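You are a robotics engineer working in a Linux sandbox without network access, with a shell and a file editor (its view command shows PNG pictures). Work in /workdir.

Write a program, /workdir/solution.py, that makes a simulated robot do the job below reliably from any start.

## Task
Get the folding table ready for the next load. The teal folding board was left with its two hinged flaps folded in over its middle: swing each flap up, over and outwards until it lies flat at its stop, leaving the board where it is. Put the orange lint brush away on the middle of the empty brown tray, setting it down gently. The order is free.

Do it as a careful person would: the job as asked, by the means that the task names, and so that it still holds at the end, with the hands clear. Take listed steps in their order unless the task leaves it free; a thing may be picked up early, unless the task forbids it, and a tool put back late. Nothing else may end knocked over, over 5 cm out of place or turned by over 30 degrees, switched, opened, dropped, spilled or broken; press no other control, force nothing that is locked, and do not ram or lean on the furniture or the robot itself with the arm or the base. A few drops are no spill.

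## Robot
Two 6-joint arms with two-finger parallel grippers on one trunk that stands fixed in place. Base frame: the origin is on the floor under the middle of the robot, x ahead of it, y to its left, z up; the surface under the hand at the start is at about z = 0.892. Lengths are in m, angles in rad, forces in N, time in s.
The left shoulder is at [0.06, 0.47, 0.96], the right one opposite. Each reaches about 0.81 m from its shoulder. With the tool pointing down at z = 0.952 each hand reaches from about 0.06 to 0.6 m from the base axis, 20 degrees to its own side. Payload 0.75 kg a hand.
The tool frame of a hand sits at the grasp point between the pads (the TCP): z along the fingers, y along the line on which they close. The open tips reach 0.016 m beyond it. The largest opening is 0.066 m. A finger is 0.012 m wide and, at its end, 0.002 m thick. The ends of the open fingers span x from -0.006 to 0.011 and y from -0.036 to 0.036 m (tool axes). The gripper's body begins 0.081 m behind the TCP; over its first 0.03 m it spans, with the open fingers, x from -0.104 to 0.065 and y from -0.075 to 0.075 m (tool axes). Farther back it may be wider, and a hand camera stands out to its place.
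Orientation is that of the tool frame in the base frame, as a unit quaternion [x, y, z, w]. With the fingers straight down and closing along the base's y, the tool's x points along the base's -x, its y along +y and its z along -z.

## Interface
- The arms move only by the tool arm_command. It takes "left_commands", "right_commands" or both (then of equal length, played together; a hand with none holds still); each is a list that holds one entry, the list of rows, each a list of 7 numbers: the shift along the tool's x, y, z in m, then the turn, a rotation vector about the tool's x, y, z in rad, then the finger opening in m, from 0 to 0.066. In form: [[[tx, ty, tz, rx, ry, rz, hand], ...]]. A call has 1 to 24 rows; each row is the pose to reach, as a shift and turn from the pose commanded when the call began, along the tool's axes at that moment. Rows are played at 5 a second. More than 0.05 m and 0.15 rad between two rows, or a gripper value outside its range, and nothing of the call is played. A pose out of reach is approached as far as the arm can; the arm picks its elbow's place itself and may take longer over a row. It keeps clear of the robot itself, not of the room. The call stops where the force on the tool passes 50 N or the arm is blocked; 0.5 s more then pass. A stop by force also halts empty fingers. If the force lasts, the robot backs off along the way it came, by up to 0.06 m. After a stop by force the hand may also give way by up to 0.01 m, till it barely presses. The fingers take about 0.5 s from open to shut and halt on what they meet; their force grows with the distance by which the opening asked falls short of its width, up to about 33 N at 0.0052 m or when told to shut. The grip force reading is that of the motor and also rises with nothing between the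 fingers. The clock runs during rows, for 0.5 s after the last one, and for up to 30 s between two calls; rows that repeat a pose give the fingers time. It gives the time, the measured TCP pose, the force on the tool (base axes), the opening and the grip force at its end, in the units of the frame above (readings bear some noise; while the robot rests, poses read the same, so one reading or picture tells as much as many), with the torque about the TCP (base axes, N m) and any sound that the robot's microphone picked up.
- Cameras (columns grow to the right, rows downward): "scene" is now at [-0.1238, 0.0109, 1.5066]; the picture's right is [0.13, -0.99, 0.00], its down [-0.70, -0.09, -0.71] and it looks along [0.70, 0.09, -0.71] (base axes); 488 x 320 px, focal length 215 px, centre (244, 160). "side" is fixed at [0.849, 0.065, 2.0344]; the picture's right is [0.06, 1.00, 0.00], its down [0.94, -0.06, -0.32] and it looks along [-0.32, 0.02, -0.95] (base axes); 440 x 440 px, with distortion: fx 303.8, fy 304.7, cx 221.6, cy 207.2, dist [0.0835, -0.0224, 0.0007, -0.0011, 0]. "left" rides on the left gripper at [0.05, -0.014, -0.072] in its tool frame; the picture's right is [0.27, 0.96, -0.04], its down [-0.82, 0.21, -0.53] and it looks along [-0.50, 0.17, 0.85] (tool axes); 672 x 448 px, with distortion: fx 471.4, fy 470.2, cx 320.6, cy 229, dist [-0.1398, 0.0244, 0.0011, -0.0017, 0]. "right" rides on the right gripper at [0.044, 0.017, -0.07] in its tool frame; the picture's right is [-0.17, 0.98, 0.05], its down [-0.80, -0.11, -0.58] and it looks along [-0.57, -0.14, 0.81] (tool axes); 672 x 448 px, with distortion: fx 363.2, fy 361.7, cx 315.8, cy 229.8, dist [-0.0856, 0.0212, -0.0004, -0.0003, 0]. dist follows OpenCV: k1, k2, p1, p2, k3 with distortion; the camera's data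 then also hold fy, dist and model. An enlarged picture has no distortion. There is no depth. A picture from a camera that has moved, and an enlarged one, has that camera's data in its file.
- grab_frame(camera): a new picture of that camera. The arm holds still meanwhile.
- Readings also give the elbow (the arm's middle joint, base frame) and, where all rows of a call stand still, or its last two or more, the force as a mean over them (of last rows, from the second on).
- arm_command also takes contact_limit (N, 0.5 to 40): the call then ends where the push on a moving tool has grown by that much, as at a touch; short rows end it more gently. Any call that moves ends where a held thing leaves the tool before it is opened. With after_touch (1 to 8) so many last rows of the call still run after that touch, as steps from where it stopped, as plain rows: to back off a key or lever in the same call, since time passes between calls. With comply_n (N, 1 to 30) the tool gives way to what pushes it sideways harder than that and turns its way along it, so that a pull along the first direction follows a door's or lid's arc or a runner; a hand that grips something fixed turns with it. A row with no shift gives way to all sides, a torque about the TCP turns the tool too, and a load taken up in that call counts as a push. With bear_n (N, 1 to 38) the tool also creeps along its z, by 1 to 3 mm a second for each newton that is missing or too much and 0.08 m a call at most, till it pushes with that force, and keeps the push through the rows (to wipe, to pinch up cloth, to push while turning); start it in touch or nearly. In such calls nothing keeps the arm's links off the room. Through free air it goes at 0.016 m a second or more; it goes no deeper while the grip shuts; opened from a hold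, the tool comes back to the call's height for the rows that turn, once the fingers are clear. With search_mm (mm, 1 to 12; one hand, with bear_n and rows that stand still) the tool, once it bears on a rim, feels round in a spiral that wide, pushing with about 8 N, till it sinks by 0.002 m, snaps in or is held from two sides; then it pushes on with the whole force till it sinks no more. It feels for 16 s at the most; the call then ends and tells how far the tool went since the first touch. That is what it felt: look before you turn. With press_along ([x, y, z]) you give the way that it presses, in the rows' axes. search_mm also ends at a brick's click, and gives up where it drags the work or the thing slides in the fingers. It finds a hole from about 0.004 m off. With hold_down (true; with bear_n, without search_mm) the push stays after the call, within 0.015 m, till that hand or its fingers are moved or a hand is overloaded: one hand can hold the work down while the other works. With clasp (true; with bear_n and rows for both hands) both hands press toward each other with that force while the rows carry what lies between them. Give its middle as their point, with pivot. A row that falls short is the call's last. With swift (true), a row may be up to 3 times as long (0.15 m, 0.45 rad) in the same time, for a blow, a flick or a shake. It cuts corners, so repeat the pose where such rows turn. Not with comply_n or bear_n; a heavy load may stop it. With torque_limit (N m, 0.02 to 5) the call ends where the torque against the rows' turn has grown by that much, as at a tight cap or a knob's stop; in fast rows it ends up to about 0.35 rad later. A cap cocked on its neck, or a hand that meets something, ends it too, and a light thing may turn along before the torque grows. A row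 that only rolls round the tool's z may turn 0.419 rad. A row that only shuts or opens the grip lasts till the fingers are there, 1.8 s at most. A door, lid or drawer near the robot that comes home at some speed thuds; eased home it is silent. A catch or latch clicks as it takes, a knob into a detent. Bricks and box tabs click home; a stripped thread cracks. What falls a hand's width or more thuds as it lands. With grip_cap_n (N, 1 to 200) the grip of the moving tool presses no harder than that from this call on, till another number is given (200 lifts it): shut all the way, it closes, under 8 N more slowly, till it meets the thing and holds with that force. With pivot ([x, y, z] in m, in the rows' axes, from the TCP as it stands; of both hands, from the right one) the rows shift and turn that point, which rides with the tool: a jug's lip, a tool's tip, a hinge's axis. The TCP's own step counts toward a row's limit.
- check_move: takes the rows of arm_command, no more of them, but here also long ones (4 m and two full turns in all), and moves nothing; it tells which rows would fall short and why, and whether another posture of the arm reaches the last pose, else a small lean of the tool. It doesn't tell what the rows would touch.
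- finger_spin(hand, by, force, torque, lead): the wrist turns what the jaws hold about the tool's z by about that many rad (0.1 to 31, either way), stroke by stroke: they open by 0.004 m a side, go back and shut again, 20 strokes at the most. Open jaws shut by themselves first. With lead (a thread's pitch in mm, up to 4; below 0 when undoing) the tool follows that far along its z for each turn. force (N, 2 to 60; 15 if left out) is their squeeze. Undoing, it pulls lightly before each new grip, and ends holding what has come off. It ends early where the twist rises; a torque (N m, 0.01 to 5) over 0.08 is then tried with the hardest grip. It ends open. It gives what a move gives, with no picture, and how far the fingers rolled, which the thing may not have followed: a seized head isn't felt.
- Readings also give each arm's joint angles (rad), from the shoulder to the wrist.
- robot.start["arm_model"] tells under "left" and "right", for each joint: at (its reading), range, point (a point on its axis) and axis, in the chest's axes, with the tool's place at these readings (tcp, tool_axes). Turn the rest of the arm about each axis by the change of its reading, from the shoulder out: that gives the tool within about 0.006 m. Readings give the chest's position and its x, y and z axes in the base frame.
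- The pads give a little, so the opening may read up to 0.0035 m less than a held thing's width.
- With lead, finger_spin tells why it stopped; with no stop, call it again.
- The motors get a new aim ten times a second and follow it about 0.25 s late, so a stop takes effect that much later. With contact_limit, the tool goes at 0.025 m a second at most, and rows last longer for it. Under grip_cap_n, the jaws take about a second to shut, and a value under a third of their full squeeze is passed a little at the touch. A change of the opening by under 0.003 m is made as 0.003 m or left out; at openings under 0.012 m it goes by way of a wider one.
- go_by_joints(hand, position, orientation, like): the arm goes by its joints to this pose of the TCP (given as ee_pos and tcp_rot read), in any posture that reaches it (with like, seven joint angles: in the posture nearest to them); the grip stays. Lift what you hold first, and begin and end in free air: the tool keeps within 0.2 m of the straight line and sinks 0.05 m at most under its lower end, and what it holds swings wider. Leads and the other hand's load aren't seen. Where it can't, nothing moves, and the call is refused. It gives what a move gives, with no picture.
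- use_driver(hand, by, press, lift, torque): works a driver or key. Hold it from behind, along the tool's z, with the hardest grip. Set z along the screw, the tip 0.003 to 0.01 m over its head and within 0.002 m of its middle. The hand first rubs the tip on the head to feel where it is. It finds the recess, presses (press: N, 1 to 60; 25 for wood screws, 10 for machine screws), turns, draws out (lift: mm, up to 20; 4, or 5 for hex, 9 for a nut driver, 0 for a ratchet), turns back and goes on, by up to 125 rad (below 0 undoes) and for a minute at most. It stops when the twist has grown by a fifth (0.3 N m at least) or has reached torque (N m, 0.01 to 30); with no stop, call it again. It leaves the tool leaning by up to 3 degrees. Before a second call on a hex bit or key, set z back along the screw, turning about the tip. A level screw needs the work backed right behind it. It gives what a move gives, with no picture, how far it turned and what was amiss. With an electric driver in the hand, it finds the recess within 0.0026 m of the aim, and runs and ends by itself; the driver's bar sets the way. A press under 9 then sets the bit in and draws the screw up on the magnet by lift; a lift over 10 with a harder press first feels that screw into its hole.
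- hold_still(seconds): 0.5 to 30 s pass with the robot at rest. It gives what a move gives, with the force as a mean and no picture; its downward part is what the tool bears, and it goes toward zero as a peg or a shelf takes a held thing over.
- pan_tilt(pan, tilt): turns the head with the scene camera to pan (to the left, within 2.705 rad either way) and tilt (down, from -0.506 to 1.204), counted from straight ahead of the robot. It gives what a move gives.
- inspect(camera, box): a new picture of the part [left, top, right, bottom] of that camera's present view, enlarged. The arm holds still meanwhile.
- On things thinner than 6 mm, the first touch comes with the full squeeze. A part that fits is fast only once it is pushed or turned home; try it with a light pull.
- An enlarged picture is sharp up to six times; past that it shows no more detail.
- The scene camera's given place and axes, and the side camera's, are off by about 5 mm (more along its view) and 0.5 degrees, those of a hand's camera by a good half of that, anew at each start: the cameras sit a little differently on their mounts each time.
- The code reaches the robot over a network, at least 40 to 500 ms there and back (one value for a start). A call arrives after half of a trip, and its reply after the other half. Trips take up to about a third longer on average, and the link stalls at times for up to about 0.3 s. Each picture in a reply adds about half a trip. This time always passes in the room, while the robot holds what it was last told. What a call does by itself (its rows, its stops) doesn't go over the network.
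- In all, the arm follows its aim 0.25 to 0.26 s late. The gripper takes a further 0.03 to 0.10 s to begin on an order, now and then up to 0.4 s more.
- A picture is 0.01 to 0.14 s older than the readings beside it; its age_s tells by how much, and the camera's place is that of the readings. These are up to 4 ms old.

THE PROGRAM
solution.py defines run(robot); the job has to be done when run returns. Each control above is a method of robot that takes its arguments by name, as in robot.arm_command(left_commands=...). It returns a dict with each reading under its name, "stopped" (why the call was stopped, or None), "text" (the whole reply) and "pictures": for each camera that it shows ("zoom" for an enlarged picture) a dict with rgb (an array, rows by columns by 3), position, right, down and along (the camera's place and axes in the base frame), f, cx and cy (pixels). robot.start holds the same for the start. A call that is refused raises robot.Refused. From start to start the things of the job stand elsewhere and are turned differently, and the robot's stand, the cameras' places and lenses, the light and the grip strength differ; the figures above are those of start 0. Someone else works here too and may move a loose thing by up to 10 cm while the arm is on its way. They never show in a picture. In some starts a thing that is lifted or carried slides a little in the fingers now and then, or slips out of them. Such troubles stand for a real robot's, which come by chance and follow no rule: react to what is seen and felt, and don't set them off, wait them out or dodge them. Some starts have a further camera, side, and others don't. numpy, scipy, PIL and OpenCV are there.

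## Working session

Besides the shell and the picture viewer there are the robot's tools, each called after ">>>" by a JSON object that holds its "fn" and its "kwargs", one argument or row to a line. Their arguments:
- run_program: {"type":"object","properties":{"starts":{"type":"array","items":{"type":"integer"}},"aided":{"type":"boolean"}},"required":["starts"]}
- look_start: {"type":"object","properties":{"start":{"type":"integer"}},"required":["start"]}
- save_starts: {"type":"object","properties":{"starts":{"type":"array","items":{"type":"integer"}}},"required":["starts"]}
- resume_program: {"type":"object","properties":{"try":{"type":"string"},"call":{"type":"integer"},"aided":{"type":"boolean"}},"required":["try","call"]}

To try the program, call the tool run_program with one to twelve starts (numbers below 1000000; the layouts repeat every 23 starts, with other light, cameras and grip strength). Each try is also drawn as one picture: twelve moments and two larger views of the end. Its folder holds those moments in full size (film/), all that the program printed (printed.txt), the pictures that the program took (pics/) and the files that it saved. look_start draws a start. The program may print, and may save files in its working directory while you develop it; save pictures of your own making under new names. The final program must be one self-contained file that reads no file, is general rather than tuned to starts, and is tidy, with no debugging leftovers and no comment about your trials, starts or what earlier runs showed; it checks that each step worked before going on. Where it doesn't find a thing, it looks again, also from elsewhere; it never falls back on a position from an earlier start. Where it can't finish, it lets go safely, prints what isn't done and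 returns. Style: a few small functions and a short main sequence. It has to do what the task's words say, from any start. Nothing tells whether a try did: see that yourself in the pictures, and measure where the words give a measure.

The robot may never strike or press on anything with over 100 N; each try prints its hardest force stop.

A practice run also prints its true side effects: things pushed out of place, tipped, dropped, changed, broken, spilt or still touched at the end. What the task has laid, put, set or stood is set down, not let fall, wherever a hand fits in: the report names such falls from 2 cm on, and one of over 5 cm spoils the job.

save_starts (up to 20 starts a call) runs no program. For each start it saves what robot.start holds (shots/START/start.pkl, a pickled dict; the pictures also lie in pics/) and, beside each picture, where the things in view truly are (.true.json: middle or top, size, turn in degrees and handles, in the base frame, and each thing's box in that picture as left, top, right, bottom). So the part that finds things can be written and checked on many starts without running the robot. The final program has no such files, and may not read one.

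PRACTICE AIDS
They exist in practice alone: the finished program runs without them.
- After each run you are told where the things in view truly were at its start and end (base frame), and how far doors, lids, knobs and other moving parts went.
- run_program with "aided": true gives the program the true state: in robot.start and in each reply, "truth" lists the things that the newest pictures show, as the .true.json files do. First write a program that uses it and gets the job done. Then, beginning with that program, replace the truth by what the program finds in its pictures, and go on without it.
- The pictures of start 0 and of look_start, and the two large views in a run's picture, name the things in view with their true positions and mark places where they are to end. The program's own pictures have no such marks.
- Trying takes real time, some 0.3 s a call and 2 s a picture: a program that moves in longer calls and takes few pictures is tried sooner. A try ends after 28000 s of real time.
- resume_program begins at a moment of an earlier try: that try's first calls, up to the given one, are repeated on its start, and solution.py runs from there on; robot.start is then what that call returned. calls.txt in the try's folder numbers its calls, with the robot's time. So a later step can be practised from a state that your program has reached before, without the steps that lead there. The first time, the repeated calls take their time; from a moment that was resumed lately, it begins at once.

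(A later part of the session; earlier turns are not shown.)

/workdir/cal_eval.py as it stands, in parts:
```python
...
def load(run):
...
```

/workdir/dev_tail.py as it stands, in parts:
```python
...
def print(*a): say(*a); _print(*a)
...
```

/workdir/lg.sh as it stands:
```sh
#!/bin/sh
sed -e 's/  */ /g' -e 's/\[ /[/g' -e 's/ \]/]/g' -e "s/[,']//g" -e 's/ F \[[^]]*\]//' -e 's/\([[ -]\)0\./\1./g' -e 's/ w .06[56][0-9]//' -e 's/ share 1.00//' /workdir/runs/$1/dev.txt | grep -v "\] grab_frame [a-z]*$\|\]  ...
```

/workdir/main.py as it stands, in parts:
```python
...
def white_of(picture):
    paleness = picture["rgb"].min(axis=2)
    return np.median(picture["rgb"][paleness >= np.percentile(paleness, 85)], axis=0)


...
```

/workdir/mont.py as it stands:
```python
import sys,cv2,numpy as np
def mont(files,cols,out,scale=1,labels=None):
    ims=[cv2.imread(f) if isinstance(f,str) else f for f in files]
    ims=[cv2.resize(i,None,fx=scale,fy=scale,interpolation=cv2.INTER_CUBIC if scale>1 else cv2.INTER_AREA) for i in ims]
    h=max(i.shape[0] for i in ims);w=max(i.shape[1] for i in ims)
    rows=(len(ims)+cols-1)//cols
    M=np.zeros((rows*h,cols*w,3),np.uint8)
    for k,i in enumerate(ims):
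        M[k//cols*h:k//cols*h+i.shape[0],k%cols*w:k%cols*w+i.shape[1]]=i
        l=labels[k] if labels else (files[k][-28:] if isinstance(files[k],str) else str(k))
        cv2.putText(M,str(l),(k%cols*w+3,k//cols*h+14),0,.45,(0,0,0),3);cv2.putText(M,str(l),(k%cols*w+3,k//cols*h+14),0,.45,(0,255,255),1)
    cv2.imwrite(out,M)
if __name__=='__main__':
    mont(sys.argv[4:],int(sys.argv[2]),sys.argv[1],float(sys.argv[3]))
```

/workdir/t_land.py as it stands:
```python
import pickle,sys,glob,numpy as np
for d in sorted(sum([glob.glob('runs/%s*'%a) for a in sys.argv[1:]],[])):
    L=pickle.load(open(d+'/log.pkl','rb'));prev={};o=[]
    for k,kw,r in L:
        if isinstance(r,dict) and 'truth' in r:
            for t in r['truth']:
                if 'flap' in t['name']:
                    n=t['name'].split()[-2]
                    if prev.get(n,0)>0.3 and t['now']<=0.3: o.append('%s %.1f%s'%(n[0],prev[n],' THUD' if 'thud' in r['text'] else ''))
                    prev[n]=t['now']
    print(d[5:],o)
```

>>> {"fn": "run_program", "kwargs": {
  "starts": [75,76,77,78,79,81,83,84,86,88],
  "aided": true
}}

```text
start 75: the program ran to its end; ended at 236 s after 122 calls; force stops 0; side effects: none; picture: runs/027_start75/film.png
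truly, at the start (base frame, m): folding board right flap middle [0.835, -0.374, 0.97], turned to 140.8 degrees (shut 0.0, open 160.0); folding board left flap middle [0.838, -0.303, 0.952], turned to 160.0 degrees (shut 0.0, open 160.0); lint brush middle [0.49, -0.473, 0.928], turned -168.0 degrees; amenity tray middle [0.355, -0.79, 0.916], turned 134.0 degrees; face cloth middle [0.501, 0.279, 0.911], its own corners [[0.658, 0.145, 0.911], [0.638, 0.42, 0.911], [0.358, 0.405, 0.913], [0.378, 0.13, 0.911]], 100% lying open; sock pair middle [0.437, -0.143, 0.918]
truly, at the end (base frame, m): folding board right flap middle [0.831, -0.487, 0.912], turned to -0.0 degrees (shut 0.0, open 160.0); folding board left flap middle [0.848, -0.171, 0.912], turned to -0.0 degrees (shut 0.0, open 160.0); lint brush middle [0.354, -0.795, 0.933], turned 134.0 degrees; amenity tray middle [0.356, -0.79, 0.916], turned 134.0 degrees; face cloth middle [0.501, 0.279, 0.911], its own corners [[0.658, 0.145, 0.911], [0.638, 0.42, 0.911], [0.358, 0.405, 0.913], [0.378, 0.13, 0.911]], 100% lying open
truly, parts that move: folding board right flap turns from 0 (shut) to 160 (open) degrees: 140.8 at the start, -0 to 140.8 on the way, -0 at the end; folding board left flap turns from 0 (shut) to 160 (open) degrees: 160 at the start, -0 to 160 on the way, -0 at the end
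   [42] t=76.7 arm_command ['stopped in row 8 (right hand): the held thing left the tool; the commanded pose is now the measured one']
Trouble: the right arm fell short (stopped in row 8 (right hand): the held thing left the tool; the commanded pose is now the measured one).
   [114] t=226.5 arm_command ['heard: thud']

start 76: the program ran to its end; ended at 238 s after 121 calls; force stops 0; side effects: none; picture: runs/027_start76/film.png
truly, at the start (base frame, m): folding board right flap middle [0.772, 0.065, 0.89], turned to 140.8 degrees (shut 0.0, open 160.0); folding board left flap middle [0.771, 0.13, 0.874], turned to 160.0 degrees (shut 0.0, open 160.0); lint brush middle [0.369, -0.011, 0.851], turned 179.0 degrees; amenity tray middle [0.362, -0.243, 0.841], turned 129.0 degrees; sock pair middle [0.397, 0.255, 0.844]; room key card middle [0.568, -0.156, 0.835], turned -81.0 degrees; room key card middle [0.536, -0.31, 0.835], turned -92.0 degrees; sock pair middle [0.399, 0.397, 0.844]; dosing cup middle [0.725, -0.165, 0.867], turned 133.0 degrees
truly, at the end (base frame, m): folding board right flap middle [0.779, -0.046, 0.838], turned to -0.0 degrees (shut 0.0, open 160.0); folding board left flap middle [0.768, 0.238, 0.838], turned to -0.0 degrees (shut 0.0, open 160.0); lint brush middle [0.366, -0.244, 0.855], turned 129.0 degrees; amenity tray middle [0.362, -0.243, 0.841], turned 129.0 degrees; sock pair middle [0.399, 0.397, 0.844]
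truly, parts that move: folding board right flap turns from 0 (shut) to 160 (open) degrees: 140.8 at the start, -0 to 140.8 on the way, -0 at the end; folding board left flap turns from 0 (shut) to 160 (open) degrees: 160 at the start, -0 to 160 on the way, -0 at the end
   [94] t=171.5 arm_command ['heard: thud']
   [113] t=230.4 arm_command ['heard: thud']

start 77: the program ran to its end; ended at 242 s after 119 calls; force stops 0; side effects: none; picture: runs/027_start77/film.png
truly, at the start (base frame, m): folding board right flap middle [0.836, 0.084, 0.863], turned to 140.8 degrees (shut 0.0, open 160.0); folding board left flap middle [0.831, 0.147, 0.846], turned to 160.0 degrees (shut 0.0, open 160.0); lint brush middle [0.451, 0.069, 0.825], turned 49.0 degrees; amenity tray middle [0.475, -0.246, 0.814], turned 108.0 degrees; sock pair middle [0.459, 0.246, 0.816]; sock pair middle [0.453, 0.384, 0.816]; room key card middle [0.616, -0.201, 0.808], turned -126.0 degrees
truly, at the end (base frame, m): folding board right flap middle [0.844, -0.019, 0.811], turned to -0.0 degrees (shut 0.0, open 160.0); folding board left flap middle [0.823, 0.263, 0.811], turned to -0.0 degrees (shut 0.0, open 160.0); lint brush middle [0.48, -0.244, 0.829], turned -71.0 degrees; amenity tray middle [0.477, -0.246, 0.814], turned 108.0 degrees
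truly, parts that move: folding board right flap turns from 0 (shut) to 160 (open) degrees: 140.8 at the start, -0 to 140.8 on the way, -0 at the end; folding board left flap turns from 0 (shut) to 160 (open) degrees: 160 at the start, -0 to 160 on the way, -0 at the end
   [111] t=232.9 arm_command ['heard: thud']

start 78: the program ran to its end; ended at 285 s after 132 calls; force stops 0; side effects: none; picture: runs/027_start78/film.png
truly, at the start (base frame, m): folding board right flap middle [0.829, 0.035, 0.934], turned to 140.8 degrees (shut 0.0, open 160.0); folding board left flap middle [0.833, 0.104, 0.916], turned to 160.0 degrees (shut 0.0, open 160.0); lint brush middle [0.371, -0.16, 0.892], turned 8.0 degrees; amenity tray middle [0.367, -0.339, 0.881], turned -96.0 degrees; sock pair middle [0.446, 0.262, 0.883]; room key card middle [0.566, -0.214, 0.874], turned -89.0 degrees; sock pair middle [0.457, 0.412, 0.883]
truly, at the end (base frame, m): folding board right flap middle [0.825, -0.078, 0.878], turned to -0.0 degrees (shut 0.0, open 160.0); folding board left flap middle [0.84, 0.231, 0.878], turned to -0.0 degrees (shut 0.0, open 160.0); lint brush middle [0.375, -0.341, 0.896], turned 83.0 degrees; amenity tray middle [0.367, -0.339, 0.881], turned -96.0 degrees; sock pair middle [0.457, 0.412, 0.883]; sock pair middle [0.431, 0.256, 0.883]
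truly, parts that move: folding board right flap turns from 0 (shut) to 160 (open) degrees: 140.8 at the start, -0 to 140.8 on the way, -0 at the end; folding board left flap turns from 0 (shut) to 160 (open) degrees: 160 at the start, -0 to 160 on the way, -0 at the end
   [106] t=218.6 arm_command ['heard: thud']
   [124] t=275.9 arm_command ['heard: thud']

start 79: the program ran to its end; ended at 263 s after 118 calls; force stops 0; side effects: none; picture: runs/027_start79/film.png
truly, at the start (base frame, m): folding board right flap middle [0.822, 0.11, 0.865], turned to 140.8 degrees (shut 0.0, open 160.0); folding board left flap middle [0.822, 0.176, 0.848], turned to 160.0 degrees (shut 0.0, open 160.0); lint brush middle [0.423, 0.089, 0.826], turned 39.0 degrees; amenity tray middle [0.466, -0.192, 0.815], turned 10.0 degrees; sock pair middle [0.457, 0.3, 0.817]; room key card middle [0.644, -0.167, 0.809], turned -100.0 degrees; sock pair middle [0.46, 0.439, 0.817]; room key card middle [0.65, -0.267, 0.809], turned -107.0 degrees; dosing cup middle [0.729, -0.051, 0.842], turned 145.0 degrees
truly, at the end (base frame, m): folding board right flap middle [0.834, 0.004, 0.812], turned to -0.0 degrees (shut 0.0, open 160.0); folding board left flap middle [0.831, 0.294, 0.812], turned to -0.0 degrees (shut 0.0, open 160.0); lint brush middle [0.468, -0.19, 0.83], turned 10.0 degrees; amenity tray middle [0.466, -0.192, 0.815], turned 10.0 degrees
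truly, parts that move: folding board right flap turns from 0 (shut) to 160 (open) degrees: 140.8 at the start, -0 to 140.8 on the way, -0 at the end; folding board left flap turns from 0 (shut) to 160 (open) degrees: 160 at the start, -0 to 160 on the way, -0 at the end
   [92] t=196.2 arm_command ['heard: thud']
   [110] t=253.2 arm_command ['heard: thud']

start 81: the program ran to its end; ended at 290 s after 142 calls; force stops 0; side effects: none; picture: runs/027_start81/film.png
truly, at the start (base frame, m): folding board right flap middle [0.765, 0.163, 0.871], turned to 140.8 degrees (shut 0.0, open 160.0); folding board left flap middle [0.76, 0.222, 0.856], turned to 160.0 degrees (shut 0.0, open 160.0); lint brush middle [0.408, 0.037, 0.837], turned -159.0 degrees; amenity tray middle [0.369, -0.138, 0.827], turned -80.0 degrees; sock pair middle [0.385, 0.323, 0.829]; sock pair middle [0.378, 0.463, 0.829]; room key card middle [0.615, -0.123, 0.821], turned -57.0 degrees; room key card middle [0.553, -0.253, 0.821], turned -20.0 degrees; dosing cup middle [0.703, -0.014, 0.851], turned 136.0 degrees
truly, at the end (base frame, m): folding board right flap middle [0.774, 0.069, 0.824], turned to -0.0 degrees (shut 0.0, open 160.0); folding board left flap middle [0.756, 0.331, 0.824], turned to -0.0 degrees (shut 0.0, open 160.0); lint brush middle [0.381, -0.132, 0.84], turned 98.0 degrees; amenity tray middle [0.377, -0.133, 0.827], turned -80.0 degrees; sock pair middle [0.378, 0.463, 0.829]; sock pair middle [0.379, 0.322, 0.829]
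truly, parts that move: folding board right flap turns from 0 (shut) to 160 (open) degrees: 140.8 at the start, -0 to 140.8 on the way, -0 at the end; folding board left flap turns from 0 (shut) to 160 (open) degrees: 160 at the start, -0 to 160 on the way, -0 at the end
   [116] t=219.4 arm_command ['heard: thud']

start 83: the program ran to its end; ended at 302 s after 119 calls; force stops 0; side effects: none; picture: runs/027_start83/film.png
truly, at the start (base frame, m): folding board right flap middle [0.799, 0.021, 0.861], turned to 140.8 degrees (shut 0.0, open 160.0); folding board left flap middle [0.799, 0.084, 0.844], turned to 160.0 degrees (shut 0.0, open 160.0); lint brush middle [0.395, 0.011, 0.824], turned -158.0 degrees; amenity tray middle [0.401, -0.274, 0.813], turned -162.0 degrees; sock pair middle [0.439, 0.214, 0.815]; sock pair middle [0.444, 0.352, 0.815]; room key card middle [0.585, -0.167, 0.807], turned -125.0 degrees
truly, at the end (base frame, m): folding board right flap middle [0.8, -0.081, 0.81], turned to -0.0 degrees (shut 0.0, open 160.0); folding board left flap middle [0.8, 0.198, 0.81], turned to -0.0 degrees (shut 0.0, open 160.0); lint brush middle [0.405, -0.275, 0.828], turned -162.0 degrees; amenity tray middle [0.403, -0.273, 0.813], turned -162.0 degrees
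truly, parts that move: folding board right flap turns from 0 (shut) to 160 (open) degrees: 140.8 at the start, -0 to 140.8 on the way, -0 at the end; folding board left flap turns from 0 (shut) to 160 (open) degrees: 160 at the start, -0 to 160 on the way, -0 at the end
   [105] t=265.8 arm_command ['heard: thud']
   [111] t=288.0 arm_command ['heard: thud']

start 84: the program ran to its end; ended at 217 s after 105 calls; force stops 0; side effects: none; picture: runs/027_start84/film.png
truly, at the start (base frame, m): folding board right flap middle [0.796, 0.099, 0.948], turned to 140.8 degrees (shut 0.0, open 160.0); folding board left flap middle [0.794, 0.167, 0.93], turned to 160.0 degrees (shut 0.0, open 160.0); lint brush middle [0.345, -0.009, 0.907], turned 109.0 degrees; amenity tray middle [0.348, -0.296, 0.896], turned 27.0 degrees; sock pair middle [0.392, 0.297, 0.899]; sock pair middle [0.392, 0.448, 0.899]; room key card middle [0.524, -0.205, 0.889], turned -145.0 degrees; room key card middle [0.575, -0.289, 0.889], turned -51.0 degrees; dosing cup middle [0.651, -0.149, 0.923], turned 41.0 degrees
truly, at the end (base frame, m): folding board right flap middle [0.807, -0.017, 0.893], turned to -0.0 degrees (shut 0.0, open 160.0); folding board left flap middle [0.794, 0.285, 0.893], turned to -0.0 degrees (shut 0.0, open 160.0); lint brush middle [0.354, -0.297, 0.911], turned -153.0 degrees; amenity tray middle [0.35, -0.295, 0.896], turned 27.0 degrees; sock pair middle [0.392, 0.448, 0.899]; sock pair middle [0.387, 0.295, 0.899]; face cloth middle [0.425, 0.711, 0.892], its own corners [[0.587, 0.592, 0.892], [0.549, 0.858, 0.892], [0.277, 0.824, 0.894], [0.316, 0.558, 0.892]], 100% lying open
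truly, parts that move: folding board right flap turns from 0 (shut) to 160 (open) degrees: 140.8 at the start, -0 to 140.8 on the way, -0 at the end; folding board left flap turns from 0 (shut) to 160 (open) degrees: 160 at the start, -0 to 160 on the way, -0 at the end
   [79] t=150.9 arm_command ['heard: thud']
   [97] t=207.6 arm_command ['heard: thud']

start 86: the program ran to its end; ended at 342 s after 147 calls; force stops 0; side effects: none; picture: runs/027_start86/film.png
truly, at the start (base frame, m): folding board right flap middle [0.814, -0.004, 0.881], turned to 140.8 degrees (shut 0.0, open 160.0); folding board left flap middle [0.821, 0.056, 0.866], turned to 160.0 degrees (shut 0.0, open 160.0); lint brush middle [0.516, 0.093, 0.847], turned -3.0 degrees; amenity tray middle [0.386, -0.266, 0.836], turned 62.0 degrees; room key card middle [0.546, -0.235, 0.83], turned -105.0 degrees; sock pair middle [0.468, 0.228, 0.838]; room key card middle [0.602, -0.313, 0.83], turned -40.0 degrees; sock pair middle [0.488, 0.368, 0.838]
truly, at the end (base frame, m): folding board right flap middle [0.809, -0.109, 0.832], turned to -0.0 degrees (shut 0.0, open 160.0); folding board left flap middle [0.833, 0.158, 0.832], turned to -0.0 degrees (shut 0.0, open 160.0); lint brush middle [0.388, -0.265, 0.852], turned 63.0 degrees; amenity tray middle [0.386, -0.266, 0.836], turned 62.0 degrees
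truly, parts that move: folding board right flap turns from 0 (shut) to 160 (open) degrees: 140.8 at the start, -0 to 140.8 on the way, -0 at the end; folding board left flap turns from 0 (shut) to 160 (open) degrees: 160 at the start, -0 to 160 on the way, -0 at the end
   [139] t=329.9 arm_command ['heard: thud']

start 88: the program ran to its end; ended at 328 s after 158 calls; force stops 0; side effects: none; picture: runs/027_start88/film.png
truly, at the start (base frame, m): folding board right flap middle [0.837, 0.045, 0.881], turned to 140.8 degrees (shut 0.0, open 160.0); folding board left flap middle [0.844, 0.106, 0.866], turned to 160.0 degrees (shut 0.0, open 160.0); lint brush middle [0.471, 0.151, 0.846], turned 157.0 degrees; amenity tray middle [0.389, -0.246, 0.835], turned -151.0 degrees; sock pair middle [0.489, 0.274, 0.837]; sock pair middle [0.507, 0.414, 0.837]; room key card middle [0.618, -0.212, 0.829], turned -111.0 degrees
truly, at the end (base frame, m): folding board right flap middle [0.829, -0.054, 0.832], turned to -0.0 degrees (shut 0.0, open 160.0); folding board left flap middle [0.856, 0.215, 0.832], turned to -0.0 degrees (shut 0.0, open 160.0); lint brush middle [0.391, -0.249, 0.85], turned -151.0 degrees; amenity tray middle [0.389, -0.246, 0.835], turned -151.0 degrees
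truly, parts that move: folding board right flap turns from 0 (shut) to 160 (open) degrees: 140.8 at the start, -0 to 140.8 on the way, -0 at the end; folding board left flap turns from 0 (shut) to 160 (open) degrees: 160 at the start, -0 to 160 on the way, -0 at the end
Trouble: the brush is no longer where it was.
   [132] t=260.6 arm_command ['heard: thud']
   [150] t=317.7 arm_command ['heard: thud']
```

```bash
cd /workdir && python3 sm.py 027 | cut -c1-260; python3 t_land.py 027_start83; ./lg.sh 027_start83 | sed -n '/\[9[5-9]\]/,$p' | cut -c1-220 | head -40
```

```text
027_start75 F34 cal ['0.97'] board [2. 3.] -0.6deg brush [-2. -5.] sock:21mm/0 beaker:4mm/-1 | r:r+1/e:3.8 l:r-1/e:5.8 | tr tr | fails 1 
027_start76 F30 cal ['0.99'] board [ 2. -8.] 1.4deg brush [ 4. -1.] sock:13mm/0 | r:l+1/^:2.1 r:r+1/e:2.4 l:l+1/e:9.7 | tr | fails 1 
027_start77 F33 cal ['0.99'] board [1. 1.] 0.0deg brush [3. 2.] sock:9mm/0 beaker:14mm/6 | r:l+1/^:2.2 r:r+1/e:2.8 l:l-1/e:11.3 | tr | fails 1 
027_start78 F40 cal ['1.00'] board [ 1. -0.] 0.0deg brush [ 8. -2.] sock:16mm/0 cup:38mm/4 | r:l+1/^:2.2 r:r+1/e:2.2 l:l-1/e:9.1 | tr | fails 1 
027_start79 F40 cal ['0.99'] board [10.  0.] 0.0deg brush [2. 2.] sock:6mm/0 cup:43mm/7 | r:l+1/E:9.0 l:l-1/e:9.0 | tr | fails 1 
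027_start81 F36 cal ['0.87'] board [3. 2.] -0.8deg brush [4. 1.] tray:9mm/0 sock:6mm/0 cup:3mm/-1 | r:l+1/e:6.6 l:l-1/e:8.1 | tr tr | fails 5 [('brush', 0.73), ('brush', 0.71)]
027_start83 F38 cal ['0.99'] board [ 1. -0.] 0.7deg brush [ 2. -2.] sock:14mm/0 beaker:23mm/-6 | r:l+1/^:2.1 r:r-1/e:2.3 l:l-1/E:11.6 | tr | fails 1 
027_start84 F38 cal ['1.00'] board [ 7. -6.] 1.0deg brush [ 4. -2.] sock:5mm/0 | r:l+1/E:7.9 l:l-1/e:8.7 | tr | fails 1 
027_start86 F39 cal ['0.97'] board [ 3. -7.] 1.5deg brush [2. 1.] | r:l+1/^:3.4 r:r+1/e:2.6 l:l-1/e:10.8 | tr sl tr | fails 2 
027_start88 F35 cal ['1.00'] board [ 2. -0.] 0.3deg brush [ 2. -3.] sock:5mm/0 | r:l+1/^:2.9 r:r+1/e:3.1 l:l-1/e:10.4 | tr sl tr tr | fails 2 
027_start83 ['r 12.4 THUD', 'l 10.8 THUD']
 [99] t=252 l [.491 .039 .968] err [-.4 .8 -.5]
 [100] t=253 l [.491 .039 .918] err [.3 -.1 1.1]
 match board [.5534 .0623 .805] yaw -.0 size .1613 flaps 159.1 13.5 cost 2.6 share .99
 match board [.5561 .0622 .805] yaw .1 size .1608 flaps 159.4 12.5 cost 23.4 share .89
 [103] t=260 l [.541 .043 .864] err [-.3 .3 .1] w .0470
 [104] t=262 l [.57 .053 .86] err [-.5 -.9 .1] w .0470
 [105] t=265.8 arm_command [heard: thud]
 [105] t=266 l [.571 .073 .885] err [-.2 -.1 -2.] w .0218 (right (-.0 [.799 -.02])) (left (144.5 [.799 .14]))
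 [106] t=269 l [.569 .113 .921] err [-1.4 -1.7 -6.4] w .0189 (left (114.8 [.799 .14]))
 [107] t=272 l [.571 .169 .914] err [-.5 -1. -3.2] w .0240 (left (74.4 [.799 .14]))
 [108] t=277 l [.572 .212 .885] err [.8 .4 .6] w .0365 (left (43.7 [.799 .14]))
 [109] t=281 l [.578 .231 .841] err [-.6 3.3 -1.4] w .0506 (right (-.0 [.799 -.021])) (left (14.4 [.799 .138]))
 [110] t=284 l [.579 .235 .838] err [2.6 5.4 .3] w .0557 (right (-.0 [.8 -.021])) (left (10.8 [.8 .138]))
 [111] t=288.0 arm_command [heard: thud]
 [111] t=288 l [.555 .237 .849] err [.5 -.2 -2.7] w .0560 (left (-.0 [.8 .138]))
 [112] t=292 l [.481 .265 .976] err [-1. -.8 -1.8] w .0640
 match board [.5567 .0605 .805] yaw .2 size .1606 flaps -1.9 -.4 cost 1.5
 match board [.5547 .0598 .805] yaw .3 size .1603 flaps -.7 -.1 cost 3.5 share .99
 match tray [.4075 -.2737 .805] yaw 18.0 size .2004 cost .2
 match tray [.4069 -.2739 .805] yaw 18.0 size .2014 cost 4.3 share .98
 match brush [.4113 -.2782 .8091] yaw 17.9 size .1171 cost .1
 match brush [.4079 -.2757 .8091] yaw 18.2 size .1195 cost 2.6
```

```bash
cd /workdir && ./lg.sh 027_start81 | cut -c1-230 | sed -n '1,75p'
```

```text
 [1] t=3 l [.304 .261 1.179] err [-2.6 2.3 4.7] (right (140.8 [.768 .124])) (left (160.0 [.756 .273])) (lint ([.408 .037 .837] -159.0 0)) (amenity ([.369 -.138 .827] -80.0 0)) (dosing ([.703 -.014 .851] 136.0 0))
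 [3] t=9 r [.309 -.122 1.187] err [-1.7 -3.4 7.9]
 match board [.5364 .1761 .815] yaw 4.5 size .1503 flaps 160.7 141.8 cost 1.4
 match board [.5348 .1764 .815] yaw 4.5 size .1500 flaps 161.4 140.6 cost 1.1
 [9] t=20 l [.45 .243 1.005] err [-.6 .9 -.2]
 [11] t=23 l [.421 .218 1.005] err [.1 -.5 -.1]
 [13] t=27 l [.42 .172 1.005] err [-.4 .4 .2]
 [15] t=30 l [.351 .221 1.122] err [-.9 -1.8 -.8]
 [19] t=45 r [.375 .095 1.005] err [-2.1 .2 -.8]
 [21] t=49 r [.39 .071 1.005] err [-.4 .7 -1.9]
 [23] t=52 r [.45 .045 1.005] err [.1 -1. -.3]
 [25] t=56 r [.394 -.037 1.153] err [.3 -1. -.6]
CAL board [.5311 .1881 .8209] yaw 4.6 size .1479 flaps 158.1 140.1 cost 267.1 share .87 {scene: array([-5.1 -1.5 4.2 -2.4 -8.3 7.3]) left: array([1.5 -2.2 -4.3 26.1 3.4 -.  -32.4 18.7 -32.8]) right: array([1.5 -1.6 9.2 5.4 -4.9 3.
 match tray [.3692 -.1255 .8209] yaw -79.9 size .1798 cost 2.5
 match tray [.3691 -.1254 .8209] yaw -79.9 size .1783 cost 5.4 share .98
 match brush [.405 .0467 .8209] yaw 20.9 size .1101 cost .6
 match brush [.4075 .0468 .8209] yaw 21.4 size .1057 cost .9
PLAN grasp tray [.3691 -.1254 .8209] .16 right [-. . 2.8416]
 [32] t=73 r [.391 .04 .98] err [-.5 -.6 -.5]
 [33] t=75 r [.391 .04 .9] err [-1.1 .6 -3.5]
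 match failed: the brush is not where it was expected
 match brush [.4041 .0474 .8209] yaw 24.3 size .0988 cost 1.5 share .95
 match brush [.407 .0466 .8209] yaw 21.4 size .1050 cost .9
 [37] t=79 r [.395 .042 .883] err [.8 -.9 -.6]
 match failed: nothing in view has the shape of the brush
 match brush [.4022 .0502 .8209] yaw 28.5 size .0976 cost 3.4 share .85
 match brush [.4066 .0464 .8209] yaw 21.4 size .1038 cost 2.0
 [41] t=83 r [.399 .042 .872] err [-.1 .7 1.1]
 [42] t=84 r [.401 .044 .862] err [. .1 -.6]
 [43] t=86 r [.404 .045 .852] err [1. 1.2 1.7]
 [44] t=87 r [.407 .046 .842] err [.8 -.5 1.4]
PLAN carry 22/0.0 18/0.0 6/0.0 -6/0.0 -17/0.0 -30/0.0 -41/0.0 -54/0.0 -67/0.0 -80/0.0
 [46] grab_frame right (lint ([.408 .039 .837] -158.0 2))
 HANG 27.3 true 22.4 cost 33.4 share .70 [-14. -9. -6. 12.]
 [47] t=91 r [.408 .047 .891] err [-1.4 -1.6 -6.8] w .0386 (lint ([.407 .037 .879] -158.0 1))
 [48] grab_frame right (lint ([.407 .037 .88] -158.0 1))
 HANG 25.7 true 20.0 cost 25.6 share .75 [-18. -12. -4. 21.]
 [49] t=94 r [.408 .047 .89] err [-.8 -.4 -1.8] w .0386 (lint ([.407 .039 .882] -161.0 2))
 [50] grab_frame right (lint ([.407 .04 .882] -161.0 1))
 HANG 26.2 true 21.4 cost 25.9 share .75 [-12. -7. -5. 13.]
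 [52] t=101 r [.369 -.125 .89] err [.4 .8 -4.] w .0386 (lint ([.392 -.026 .881] 159.0 1)) (lint ([.374 -.12 .882] 100.0 3))
 [53] grab_frame scene (lint ([.374 -.121 .882] 100.0 3))
 match tray [.3693 -.1255 .8209] yaw -80.0 size .1773 cost .2
 match tray [.369 -.1255 .8209] yaw -79.9 size .1783 cost 6.5 share .97
 HANG 17.2 true 19.8 cost 20.2 share .70 [3. 3. 4. -2.]
 [56] t=107 r [.37 -.125 .846] err [-.1 .8 .3] w .0386 (lint ([.375 -.12 .842] 100.0 3))
 [57] t=108 r [.37 -.125 .842] err [.5 1.6 3.7] w .0386 (lint ([.376 -.12 .841] 100.0 3)) (amenity ([.369 -.137 .827] -80.0 0))
 [58] t=110 r [.37 -.125 .838] err [1.2 1.9 7.7] w .0386 (lint ([.376 -.119 .841] 100.0 3)) (amenity ([.37 -.137 .827] -80.0 0))
 [59] t=111 r [.371 -.123 .845] err [.3 -.2 .1] w .0386
 [61] t=116 r [.345 -.137 .994] err [-1.2 2.4 -2.1] w .0638 (lint ([.377 -.119 .84] 101.0 0))
 match tray [.3699 -.1248 .8209] yaw -80.0 size .1776 cost .3
 match tray [.37 -.1245 .8209] yaw -80.0 size .1783 cost 5.2 share .98
 match failed: the brush is not where it was expected
 match brush [.381 -.1076 .8209] yaw -79.2 size .1068 cost 1.9
 match brush [.3785 -.1068 .8209] yaw -79.2 size .1074 cost 3.5
PLAN grasp tray [.37 -.1245 .8209] .00 right [-. . 3.1416]
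 [68] t=132 r [.376 -.106 .992] err [-1.3 -.1 -.6] w .0638
 [69] t=134 r [.376 -.106 .912] err [-.7 1.4 .7] w .0638
 match failed: nothing in view has the shape of the brush
 match brush [.3782 -.1064 .8245] yaw -78.3 size .1060 cost .2
 match brush [.3755 -.1062 .8245] yaw -79.7 size .1070 cost 94.8 share .73
 [73] t=138 r [.376 -.106 .894] err [.1 .9 .2] w .0638
 match failed: nothing in view has the shape of the brush
 match brush [.3777 -.1063 .8245] yaw -78.1 size .1053 cost 3.6 share .83
 match brush [.3759 -.1062 .8245] yaw -79.2 size .1070 cost 118.8 share .71
 [77] t=143 r [.376 -.105 .884] err [-.1 .2 -.7] w .0638
 [78] t=144 r [.376 -.106 .874] err [-.2 .9 .3] w .0638
 [79] t=145 r [.376 -.106 .863] err [-.3 1. .7] w .0638
 [80] t=147 r [.376 -.106 .852] err [.6 .7 .3] w .0638
PLAN carry -79/0.0 -85/0.0 -84/0.0 -84/0.0 -83/0.0 -83/0.0 -82/0.0 -82/0.0 -80/0.0 -80/0.0
 [82] grab_frame right (lint ([.385 -.118 .84] 99.0 0)) (amenity ([.374 -.136 .827] -81.0 0))
 HANG 17.0 true 28.7 cost 30.0 share .51 [5. -1. 22. 49.]
 [83] t=150 r [.377 -.106 .881] err [-.6 -1.3 -4.4] w .0395 (lint ([.384 -.119 .864] 99.0 0))
 [84] grab_frame right (lint ([.384 -.119 .864] 99.0 1))
 HANG 19.5 true 28.7 cost 32.6 share .62 [-5. . 3. -28.]
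```

```bash
cd /workdir && cat rv.py pic.py; grep CAL runs/027_start81/dev.txt; python3 pic.py 027_start81 0.6 3 10 20 22 24 34 38
```

```text
"""replay helpers: all (View, match result) of a run"""
import pickle,sys,cv2,numpy as np
from main import *
from mont import mont
def views(run):
    L=pickle.load(open('runs/%s/log.pkl'%run,'rb'))
    class R: start=L[0][2]
    w=Workplace(R);n=0;V={};M={};T={};last={}
    for k,kw,r in L:
        if k in('arm_command','grab_frame','inspect','go_by_joints','pan_tilt','hold_still'):
            n+=1
            for t in r.get('truth',[]): last[t['name']]=t
        if k=='cal': w.errors=kw
        if k=='match': M.setdefault(n,[]).append((Thing(**kw[3]),Thing(**r)))
        if k in('grab_frame','inspect'):
            setattr(R,k,staticmethod(lambda **kw:r));V[n]=w.view(kw['camera'],kw.get('box'));V[n].zoom=k=='inspect';V[n].rgb=list(r['pictures'].values())[0]['rgb'];T[n]=dict(last)
        elif k in('arm_command','go_by_joints'):
            for a in w.arms.values(): a.read(r)
    return V,M,T
def draw(v,thing,slack=0.05):
    im=v.rgb[:,:,::-1].copy()
    try: rays=outline_near(v,thing,slack)
    except Failed: return im
    px=cv2.projectPoints(np.c_[rays,np.ones(len(rays))],np.zeros(3),np.zeros(3),v.lens,v.distortion)[0][:,0]
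    for p,m in zip(px,v.misses(thing.parts(),rays)): cv2.circle(im,tuple(np.int32(p).tolist()),2,(0,160,0) if abs(m)<1 else (0,200,255) if abs(m)<3 else (255,0,255),-1)
    return im
if __name__=='__main__':
    ims=[];lab=[]
    for a in sys.argv[3:]:
        run,ns=a.split(':');V,M,T=views(run)
        for n in ns.split(','):
            m=n.endswith('m');n=int(n.rstrip('m'));v=V[n]
            ims.append(draw(v,M[n][-1][1]) if n in M else v.rgb[:,:,::-1]);lab.append(run[4:]+':%d'%n)
            if m: ims.append(np.uint8(np.dstack([v.masks['robot']|v.masks['board'],v.masks['tray']|v.masks['board'],v.masks['brush']]))*255);lab.append('')
    mont(ims,int(sys.argv[2]),'v/p.png',float(sys.argv[1]),lab)
import pickle,sys,cv2,numpy as np
from mont import mont
# pic.py run scale cols n1 n2 ...
L=pickle.load(open('runs/%s/log.pkl'%sys.argv[1],'rb'));n=0;I={}
for k,kw,r in L:
    if k in('arm_command','grab_frame','inspect','go_by_joints','pan_tilt','hold_still'):
        n+=1
        if r.get('pictures'): I[n]=list(r['pictures'].values())[0]['rgb'][:,:,::-1]
N=[int(a) for a in sys.argv[4:]]
mont([I[n] for n in N],int(sys.argv[3]),'v/p.png',float(sys.argv[2]),N)
CAL board [0.5311 0.1881 0.8209] yaw 4.6 size 0.1479 flaps 158.1 140.1 cost 267.1 share 0.87 {'scene': array([-5.1, -1.5,  4.2, -2.4, -8.3,  7.3]), 'left': array([  1.5,  -2.2,  -4.3,  26.1,   3.4,  -0. , -32.4,  18.7, -32.8]), 'right': array([  1.5,  -1.6,   9.2,   5.4,  -4.9,   3.5,  11.9,  11.7, -97.5])}
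```

```bash
cd /workdir && python3 rv.py 0.6 4 027_start81:10m,20m,22m,24m,34m,38m
```

```text
(no output)
```

View /workdir/v/p.png

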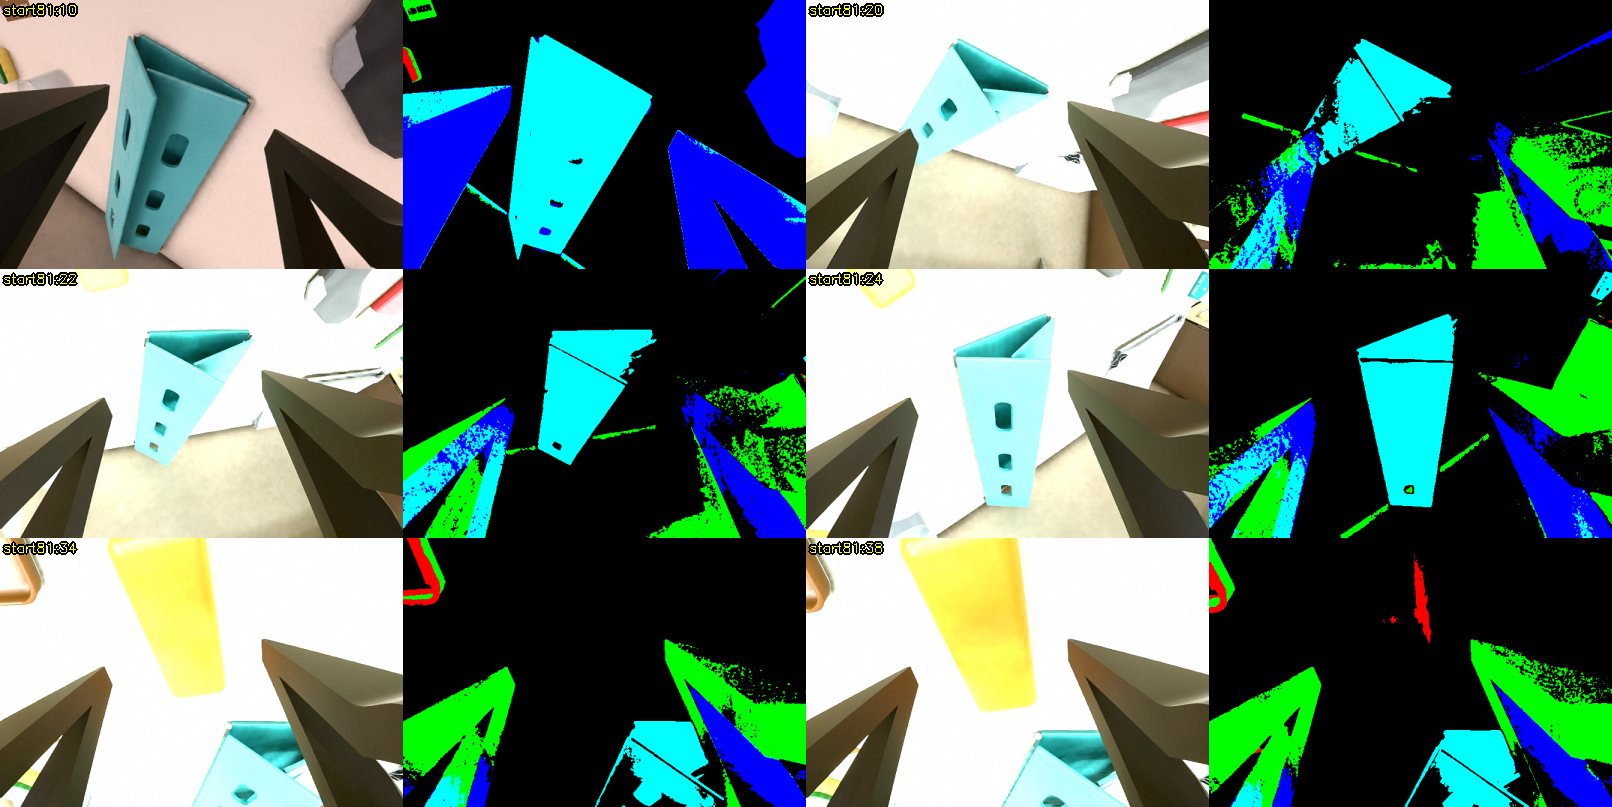

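```bash
cd /workdir && ls shots | tr '\n' ' '; cat > expo.py <<'E'
import pickle,glob,numpy as np
from main import *
def starts():
    S={}
    for d in glob.glob('shots/*/start.pkl'): S[int(d.split('/')[1])]=d
    for d in sorted(glob.glob('runs/*/log.pkl')): S.setdefault(int(d.split('start')[1].split('/')[0].split('_')[0]),d)
    for n in sorted(S):
        s=pickle.load(open(S[n],'rb'))
        try: yield n,(s if isinstance(s,dict) else s[0][2])['pictures']
        except Exception: pass
if __name__=='__main__':
    R=[]
    for n,P in starts():
        for c in('scene','left','right'):
            im=P[c]['rgb'];R.append((n,c,white_of(P[c]),(im.min(2)>250).mean(),np.percentile(im.max(2),10),im.mean()))
    pickle.dump({n:{c:P[c] for c in ('scene','left','right')} for n,P in starts()},open('starts.pkl','wb'))
    for c in('scene','left','right'):
        r=[x for x in R if x[1]==c];print(c,len(r))
        print('  most clipped',[(x[0],round(x[3],2),int(x[4]),int(x[5])) for x in sorted(r,key=lambda x:-x[3])[:10]])
        print('  darkest',[(x[0],int(x[2].mean()),int(x[4]),int(x[5])) for x in sorted(r,key=lambda x:x[2].mean())[:6]])
        print('  white pct',np.percentile([x[2].mean() for x in r],[5,25,50,75,95]))
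E
python3 expo.py
```

```text
0 1 10 11 12 13 14 15 16 17 18 19 2 3 4 5 6 7 8 9 scene 76
  most clipped [(59, np.float64(0.18), 69, 158), (60, np.float64(0.15), 58, 140), (76, np.float64(0.12), 65, 143), (88, np.float64(0.07), 53, 135), (27, np.float64(0.07), 66, 144), (16, np.float64(0.06), 45, 127), (17, np.float64(0.04), 56, 137), (26, np.float64(0.04), 67, 138), (48, np.float64(0.03), 60, 141), (46, np.float64(0.02), 53, 139)]
  darkest [(1, 204, 38, 100), (83, 205, 26, 98), (33, 207, 32, 98), (5, 211, 54, 120), (2, 211, 47, 123), (86, 213, 55, 116)]
  white pct [211.25       224.41666667 231.66666667 243.83333333 252.83333333]
left 76
  most clipped [(35, np.float64(0.35), 22, 158), (32, np.float64(0.31), 26, 161), (47, np.float64(0.29), 32, 162), (78, np.float64(0.22), 31, 166), (86, np.float64(0.22), 34, 169), (56, np.float64(0.19), 30, 158), (73, np.float64(0.17), 30, 160), (60, np.float64(0.16), 22, 154), (33, np.float64(0.15), 22, 150), (62, np.float64(0.14), 16, 141)]
  darkest [(18, 198, 13, 116), (12, 201, 20, 129), (75, 201, 16, 106), (0, 204, 24, 132), (65, 204, 22, 128), (81, 206, 27, 129)]
  white pct [204.25       224.08333333 237.5        248.75       255.        ]
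right 76
  most clipped [(81, np.float64(0.55), 69, 201), (55, np.float64(0.35), 23, 164), (73, np.float64(0.32), 31, 156), (78, np.float64(0.27), 25, 162), (23, np.float64(0.15), 28, 173), (50, np.float64(0.14), 25, 168), (48, np.float64(0.08), 24, 175), (72, np.float64(0.08), 18, 129), (18, np.float64(0.06), 19, 154), (41, np.float64(0.05), 37, 175)]
  darkest [(1, 190, 13, 105), (76, 193, 17, 127), (10, 194, 18, 124), (79, 196, 26, 128), (39, 197, 18, 123), (17, 207, 17, 127)]
  white pct [197.41666667 226.16666667 235.5        245.58333333 254.75      ]
```

>>> {"fn": "save_starts", "kwargs": {
  "starts": [920,921,922,923,924,925,926,927,928,929,930,931,932,933,934,935,936,937,938,939]
}}

```text
shots/920: start.pkl, pics/000_scene.true.json, pics/000_right.true.json, pics/000_left.true.json, pics/000_side.true.json
shots/921: start.pkl, pics/000_scene.true.json, pics/000_right.true.json, pics/000_left.true.json, pics/000_side.true.json
shots/922: start.pkl, pics/000_scene.true.json, pics/000_right.true.json, pics/000_left.true.json, pics/000_side.true.json
shots/923: start.pkl, pics/000_scene.true.json, pics/000_right.true.json, pics/000_left.true.json, pics/000_side.true.json
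shots/924: start.pkl, pics/000_scene.true.json, pics/000_right.true.json, pics/000_left.true.json, pics/000_side.true.json
shots/925: start.pkl, pics/000_scene.true.json, pics/000_right.true.json, pics/000_left.true.json, pics/000_side.true.json
shots/926: start.pkl, pics/000_scene.true.json, pics/000_right.true.json, pics/000_left.true.json, pics/000_side.true.json
shots/927: start.pkl, pics/000_scene.true.json, pics/000_right.true.json, pics/000_left.true.json, pics/000_side.true.json
shots/928: start.pkl, pics/000_scene.true.json, pics/000_right.true.json, pics/000_left.true.json, pics/000_side.true.json
shots/929: start.pkl, pics/000_scene.true.json, pics/000_right.true.json, pics/000_left.true.json, pics/000_side.true.json
shots/930: start.pkl, pics/000_scene.true.json, pics/000_right.true.json, pics/000_left.true.json, pics/000_side.true.json
shots/931: start.pkl, pics/000_scene.true.json, pics/000_right.true.json, pics/000_left.true.json, pics/000_side.true.json
shots/932: start.pkl, pics/000_scene.true.json, pics/000_right.true.json, pics/000_left.true.json, pics/000_side.true.json
shots/933: start.pkl, pics/000_scene.true.json, pics/000_right.true.json, pics/000_left.true.json, pics/000_side.true.json
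shots/934: start.pkl, pics/000_scene.true.json, pics/000_right.true.json, pics/000_left.true.json, pics/000_side.true.json
shots/935: start.pkl, pics/000_scene.true.json, pics/000_right.true.json, pics/000_left.true.json, pics/000_side.true.json
shots/936: start.pkl, pics/000_scene.true.json, pics/000_right.true.json, pics/000_left.true.json, pics/000_side.true.json
shots/937: start.pkl, pics/000_scene.true.json, pics/000_right.true.json, pics/000_left.true.json, pics/000_side.true.json
shots/938: start.pkl, pics/000_scene.true.json, pics/000_right.true.json, pics/000_left.true.json, pics/000_side.true.json
shots/939: start.pkl, pics/000_scene.true.json, pics/000_right.true.json, pics/000_left.true.json, pics/000_side.true.json
```

>>> {"fn": "save_starts", "kwargs": {
  "starts": [943,944,945,946,947,948,949,950,951,952,953,954,955,956,957,958,959,960,961,962]
}}

```text
shots/943: start.pkl, pics/000_scene.true.json, pics/000_right.true.json, pics/000_left.true.json, pics/000_side.true.json
shots/944: start.pkl, pics/000_scene.true.json, pics/000_right.true.json, pics/000_left.true.json, pics/000_side.true.json
shots/945: start.pkl, pics/000_scene.true.json, pics/000_right.true.json, pics/000_left.true.json, pics/000_side.true.json
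shots/946: start.pkl, pics/000_scene.true.json, pics/000_right.true.json, pics/000_left.true.json, pics/000_side.true.json
shots/947: start.pkl, pics/000_scene.true.json, pics/000_right.true.json, pics/000_left.true.json, pics/000_side.true.json
shots/948: start.pkl, pics/000_scene.true.json, pics/000_right.true.json, pics/000_left.true.json, pics/000_side.true.json
shots/949: start.pkl, pics/000_scene.true.json, pics/000_right.true.json, pics/000_left.true.json, pics/000_side.true.json
shots/950: start.pkl, pics/000_scene.true.json, pics/000_right.true.json, pics/000_left.true.json, pics/000_side.true.json
shots/951: start.pkl, pics/000_scene.true.json, pics/000_right.true.json, pics/000_left.true.json, pics/000_side.true.json
shots/952: start.pkl, pics/000_scene.true.json, pics/000_right.true.json, pics/000_left.true.json, pics/000_side.true.json
shots/953: start.pkl, pics/000_scene.true.json, pics/000_right.true.json, pics/000_left.true.json, pics/000_side.true.json
shots/954: start.pkl, pics/000_scene.true.json, pics/000_right.true.json, pics/000_left.true.json, pics/000_side.true.json
shots/955: start.pkl, pics/000_scene.true.json, pics/000_right.true.json, pics/000_left.true.json, pics/000_side.true.json
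shots/956: start.pkl, pics/000_scene.true.json, pics/000_right.true.json, pics/000_left.true.json, pics/000_side.true.json
shots/957: start.pkl, pics/000_scene.true.json, pics/000_right.true.json, pics/000_left.true.json, pics/000_side.true.json
shots/958: start.pkl, pics/000_scene.true.json, pics/000_right.true.json, pics/000_left.true.json, pics/000_side.true.json
shots/959: start.pkl, pics/000_scene.true.json, pics/000_right.true.json, pics/000_left.true.json, pics/000_side.true.json
shots/960: start.pkl, pics/000_scene.true.json, pics/000_right.true.json, pics/000_left.true.json, pics/000_side.true.json
shots/961: start.pkl, pics/000_scene.true.json, pics/000_right.true.json, pics/000_left.true.json, pics/000_side.true.json
shots/962: start.pkl, pics/000_scene.true.json, pics/000_right.true.json, pics/000_left.true.json, pics/000_side.true.json
```

>>> {"fn": "save_starts", "kwargs": {
  "starts": [966,967,968,969,970,971,972,973,974,975,976,977,978,979,980,981,982,983,984,985]
}}

```text
shots/966: start.pkl, pics/000_scene.true.json, pics/000_right.true.json, pics/000_left.true.json, pics/000_side.true.json
shots/967: start.pkl, pics/000_scene.true.json, pics/000_right.true.json, pics/000_left.true.json, pics/000_side.true.json
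shots/968: start.pkl, pics/000_scene.true.json, pics/000_right.true.json, pics/000_left.true.json, pics/000_side.true.json
shots/969: start.pkl, pics/000_scene.true.json, pics/000_right.true.json, pics/000_left.true.json, pics/000_side.true.json
shots/970: start.pkl, pics/000_scene.true.json, pics/000_right.true.json, pics/000_left.true.json, pics/000_side.true.json
shots/971: start.pkl, pics/000_scene.true.json, pics/000_right.true.json, pics/000_left.true.json, pics/000_side.true.json
shots/972: start.pkl, pics/000_scene.true.json, pics/000_right.true.json, pics/000_left.true.json, pics/000_side.true.json
shots/973: start.pkl, pics/000_scene.true.json, pics/000_right.true.json, pics/000_left.true.json, pics/000_side.true.json
shots/974: start.pkl, pics/000_scene.true.json, pics/000_right.true.json, pics/000_left.true.json, pics/000_side.true.json
shots/975: start.pkl, pics/000_scene.true.json, pics/000_right.true.json, pics/000_left.true.json, pics/000_side.true.json
shots/976: start.pkl, pics/000_scene.true.json, pics/000_right.true.json, pics/000_left.true.json, pics/000_side.true.json
shots/977: start.pkl, pics/000_scene.true.json, pics/000_right.true.json, pics/000_left.true.json, pics/000_side.true.json
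shots/978: start.pkl, pics/000_scene.true.json, pics/000_right.true.json, pics/000_left.true.json, pics/000_side.true.json
shots/979: start.pkl, pics/000_scene.true.json, pics/000_right.true.json, pics/000_left.true.json, pics/000_side.true.json
shots/980: start.pkl, pics/000_scene.true.json, pics/000_right.true.json, pics/000_left.true.json, pics/000_side.true.json
shots/981: start.pkl, pics/000_scene.true.json, pics/000_right.true.json, pics/000_left.true.json, pics/000_side.true.json
shots/982: start.pkl, pics/000_scene.true.json, pics/000_right.true.json, pics/000_left.true.json, pics/000_side.true.json
shots/983: start.pkl, pics/000_scene.true.json, pics/000_right.true.json, pics/000_left.true.json, pics/000_side.true.json
shots/984: start.pkl, pics/000_scene.true.json, pics/000_right.true.json, pics/000_left.true.json, pics/000_side.true.json
shots/985: start.pkl, pics/000_scene.true.json, pics/000_right.true.json, pics/000_left.true.json, pics/000_side.true.json
```

>>> {"fn": "save_starts", "kwargs": {
  "starts": [897,898,899,900,901,902,903,904,905,906,907,908,909,910,911,912,913,914,915,916]
}}

```text
shots/897: start.pkl, pics/000_scene.true.json, pics/000_right.true.json, pics/000_left.true.json, pics/000_side.true.json
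shots/898: start.pkl, pics/000_scene.true.json, pics/000_right.true.json, pics/000_left.true.json, pics/000_side.true.json
shots/899: start.pkl, pics/000_scene.true.json, pics/000_right.true.json, pics/000_left.true.json, pics/000_side.true.json
shots/900: start.pkl, pics/000_scene.true.json, pics/000_right.true.json, pics/000_left.true.json, pics/000_side.true.json
shots/901: start.pkl, pics/000_scene.true.json, pics/000_right.true.json, pics/000_left.true.json, pics/000_side.true.json
shots/902: start.pkl, pics/000_scene.true.json, pics/000_right.true.json, pics/000_left.true.json, pics/000_side.true.json
shots/903: start.pkl, pics/000_scene.true.json, pics/000_right.true.json, pics/000_left.true.json, pics/000_side.true.json
shots/904: start.pkl, pics/000_scene.true.json, pics/000_right.true.json, pics/000_left.true.json, pics/000_side.true.json
shots/905: start.pkl, pics/000_scene.true.json, pics/000_right.true.json, pics/000_left.true.json, pics/000_side.true.json
shots/906: start.pkl, pics/000_scene.true.json, pics/000_right.true.json, pics/000_left.true.json, pics/000_side.true.json
shots/907: start.pkl, pics/000_scene.true.json, pics/000_right.true.json, pics/000_left.true.json, pics/000_side.true.json
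shots/908: start.pkl, pics/000_scene.true.json, pics/000_right.true.json, pics/000_left.true.json, pics/000_side.true.json
shots/909: start.pkl, pics/000_scene.true.json, pics/000_right.true.json, pics/000_left.true.json, pics/000_side.true.json
shots/910: start.pkl, pics/000_scene.true.json, pics/000_right.true.json, pics/000_left.true.json, pics/000_side.true.json
shots/911: start.pkl, pics/000_scene.true.json, pics/000_right.true.json, pics/000_left.true.json, pics/000_side.true.json
shots/912: start.pkl, pics/000_scene.true.json, pics/000_right.true.json, pics/000_left.true.json, pics/000_side.true.json
shots/913: start.pkl, pics/000_scene.true.json, pics/000_right.true.json, pics/000_left.true.json, pics/000_side.true.json
shots/914: start.pkl, pics/000_scene.true.json, pics/000_right.true.json, pics/000_left.true.json, pics/000_side.true.json
shots/915: start.pkl, pics/000_scene.true.json, pics/000_right.true.json, pics/000_left.true.json, pics/000_side.true.json
shots/916: start.pkl, pics/000_scene.true.json, pics/000_right.true.json, pics/000_left.true.json, pics/000_side.true.json
```

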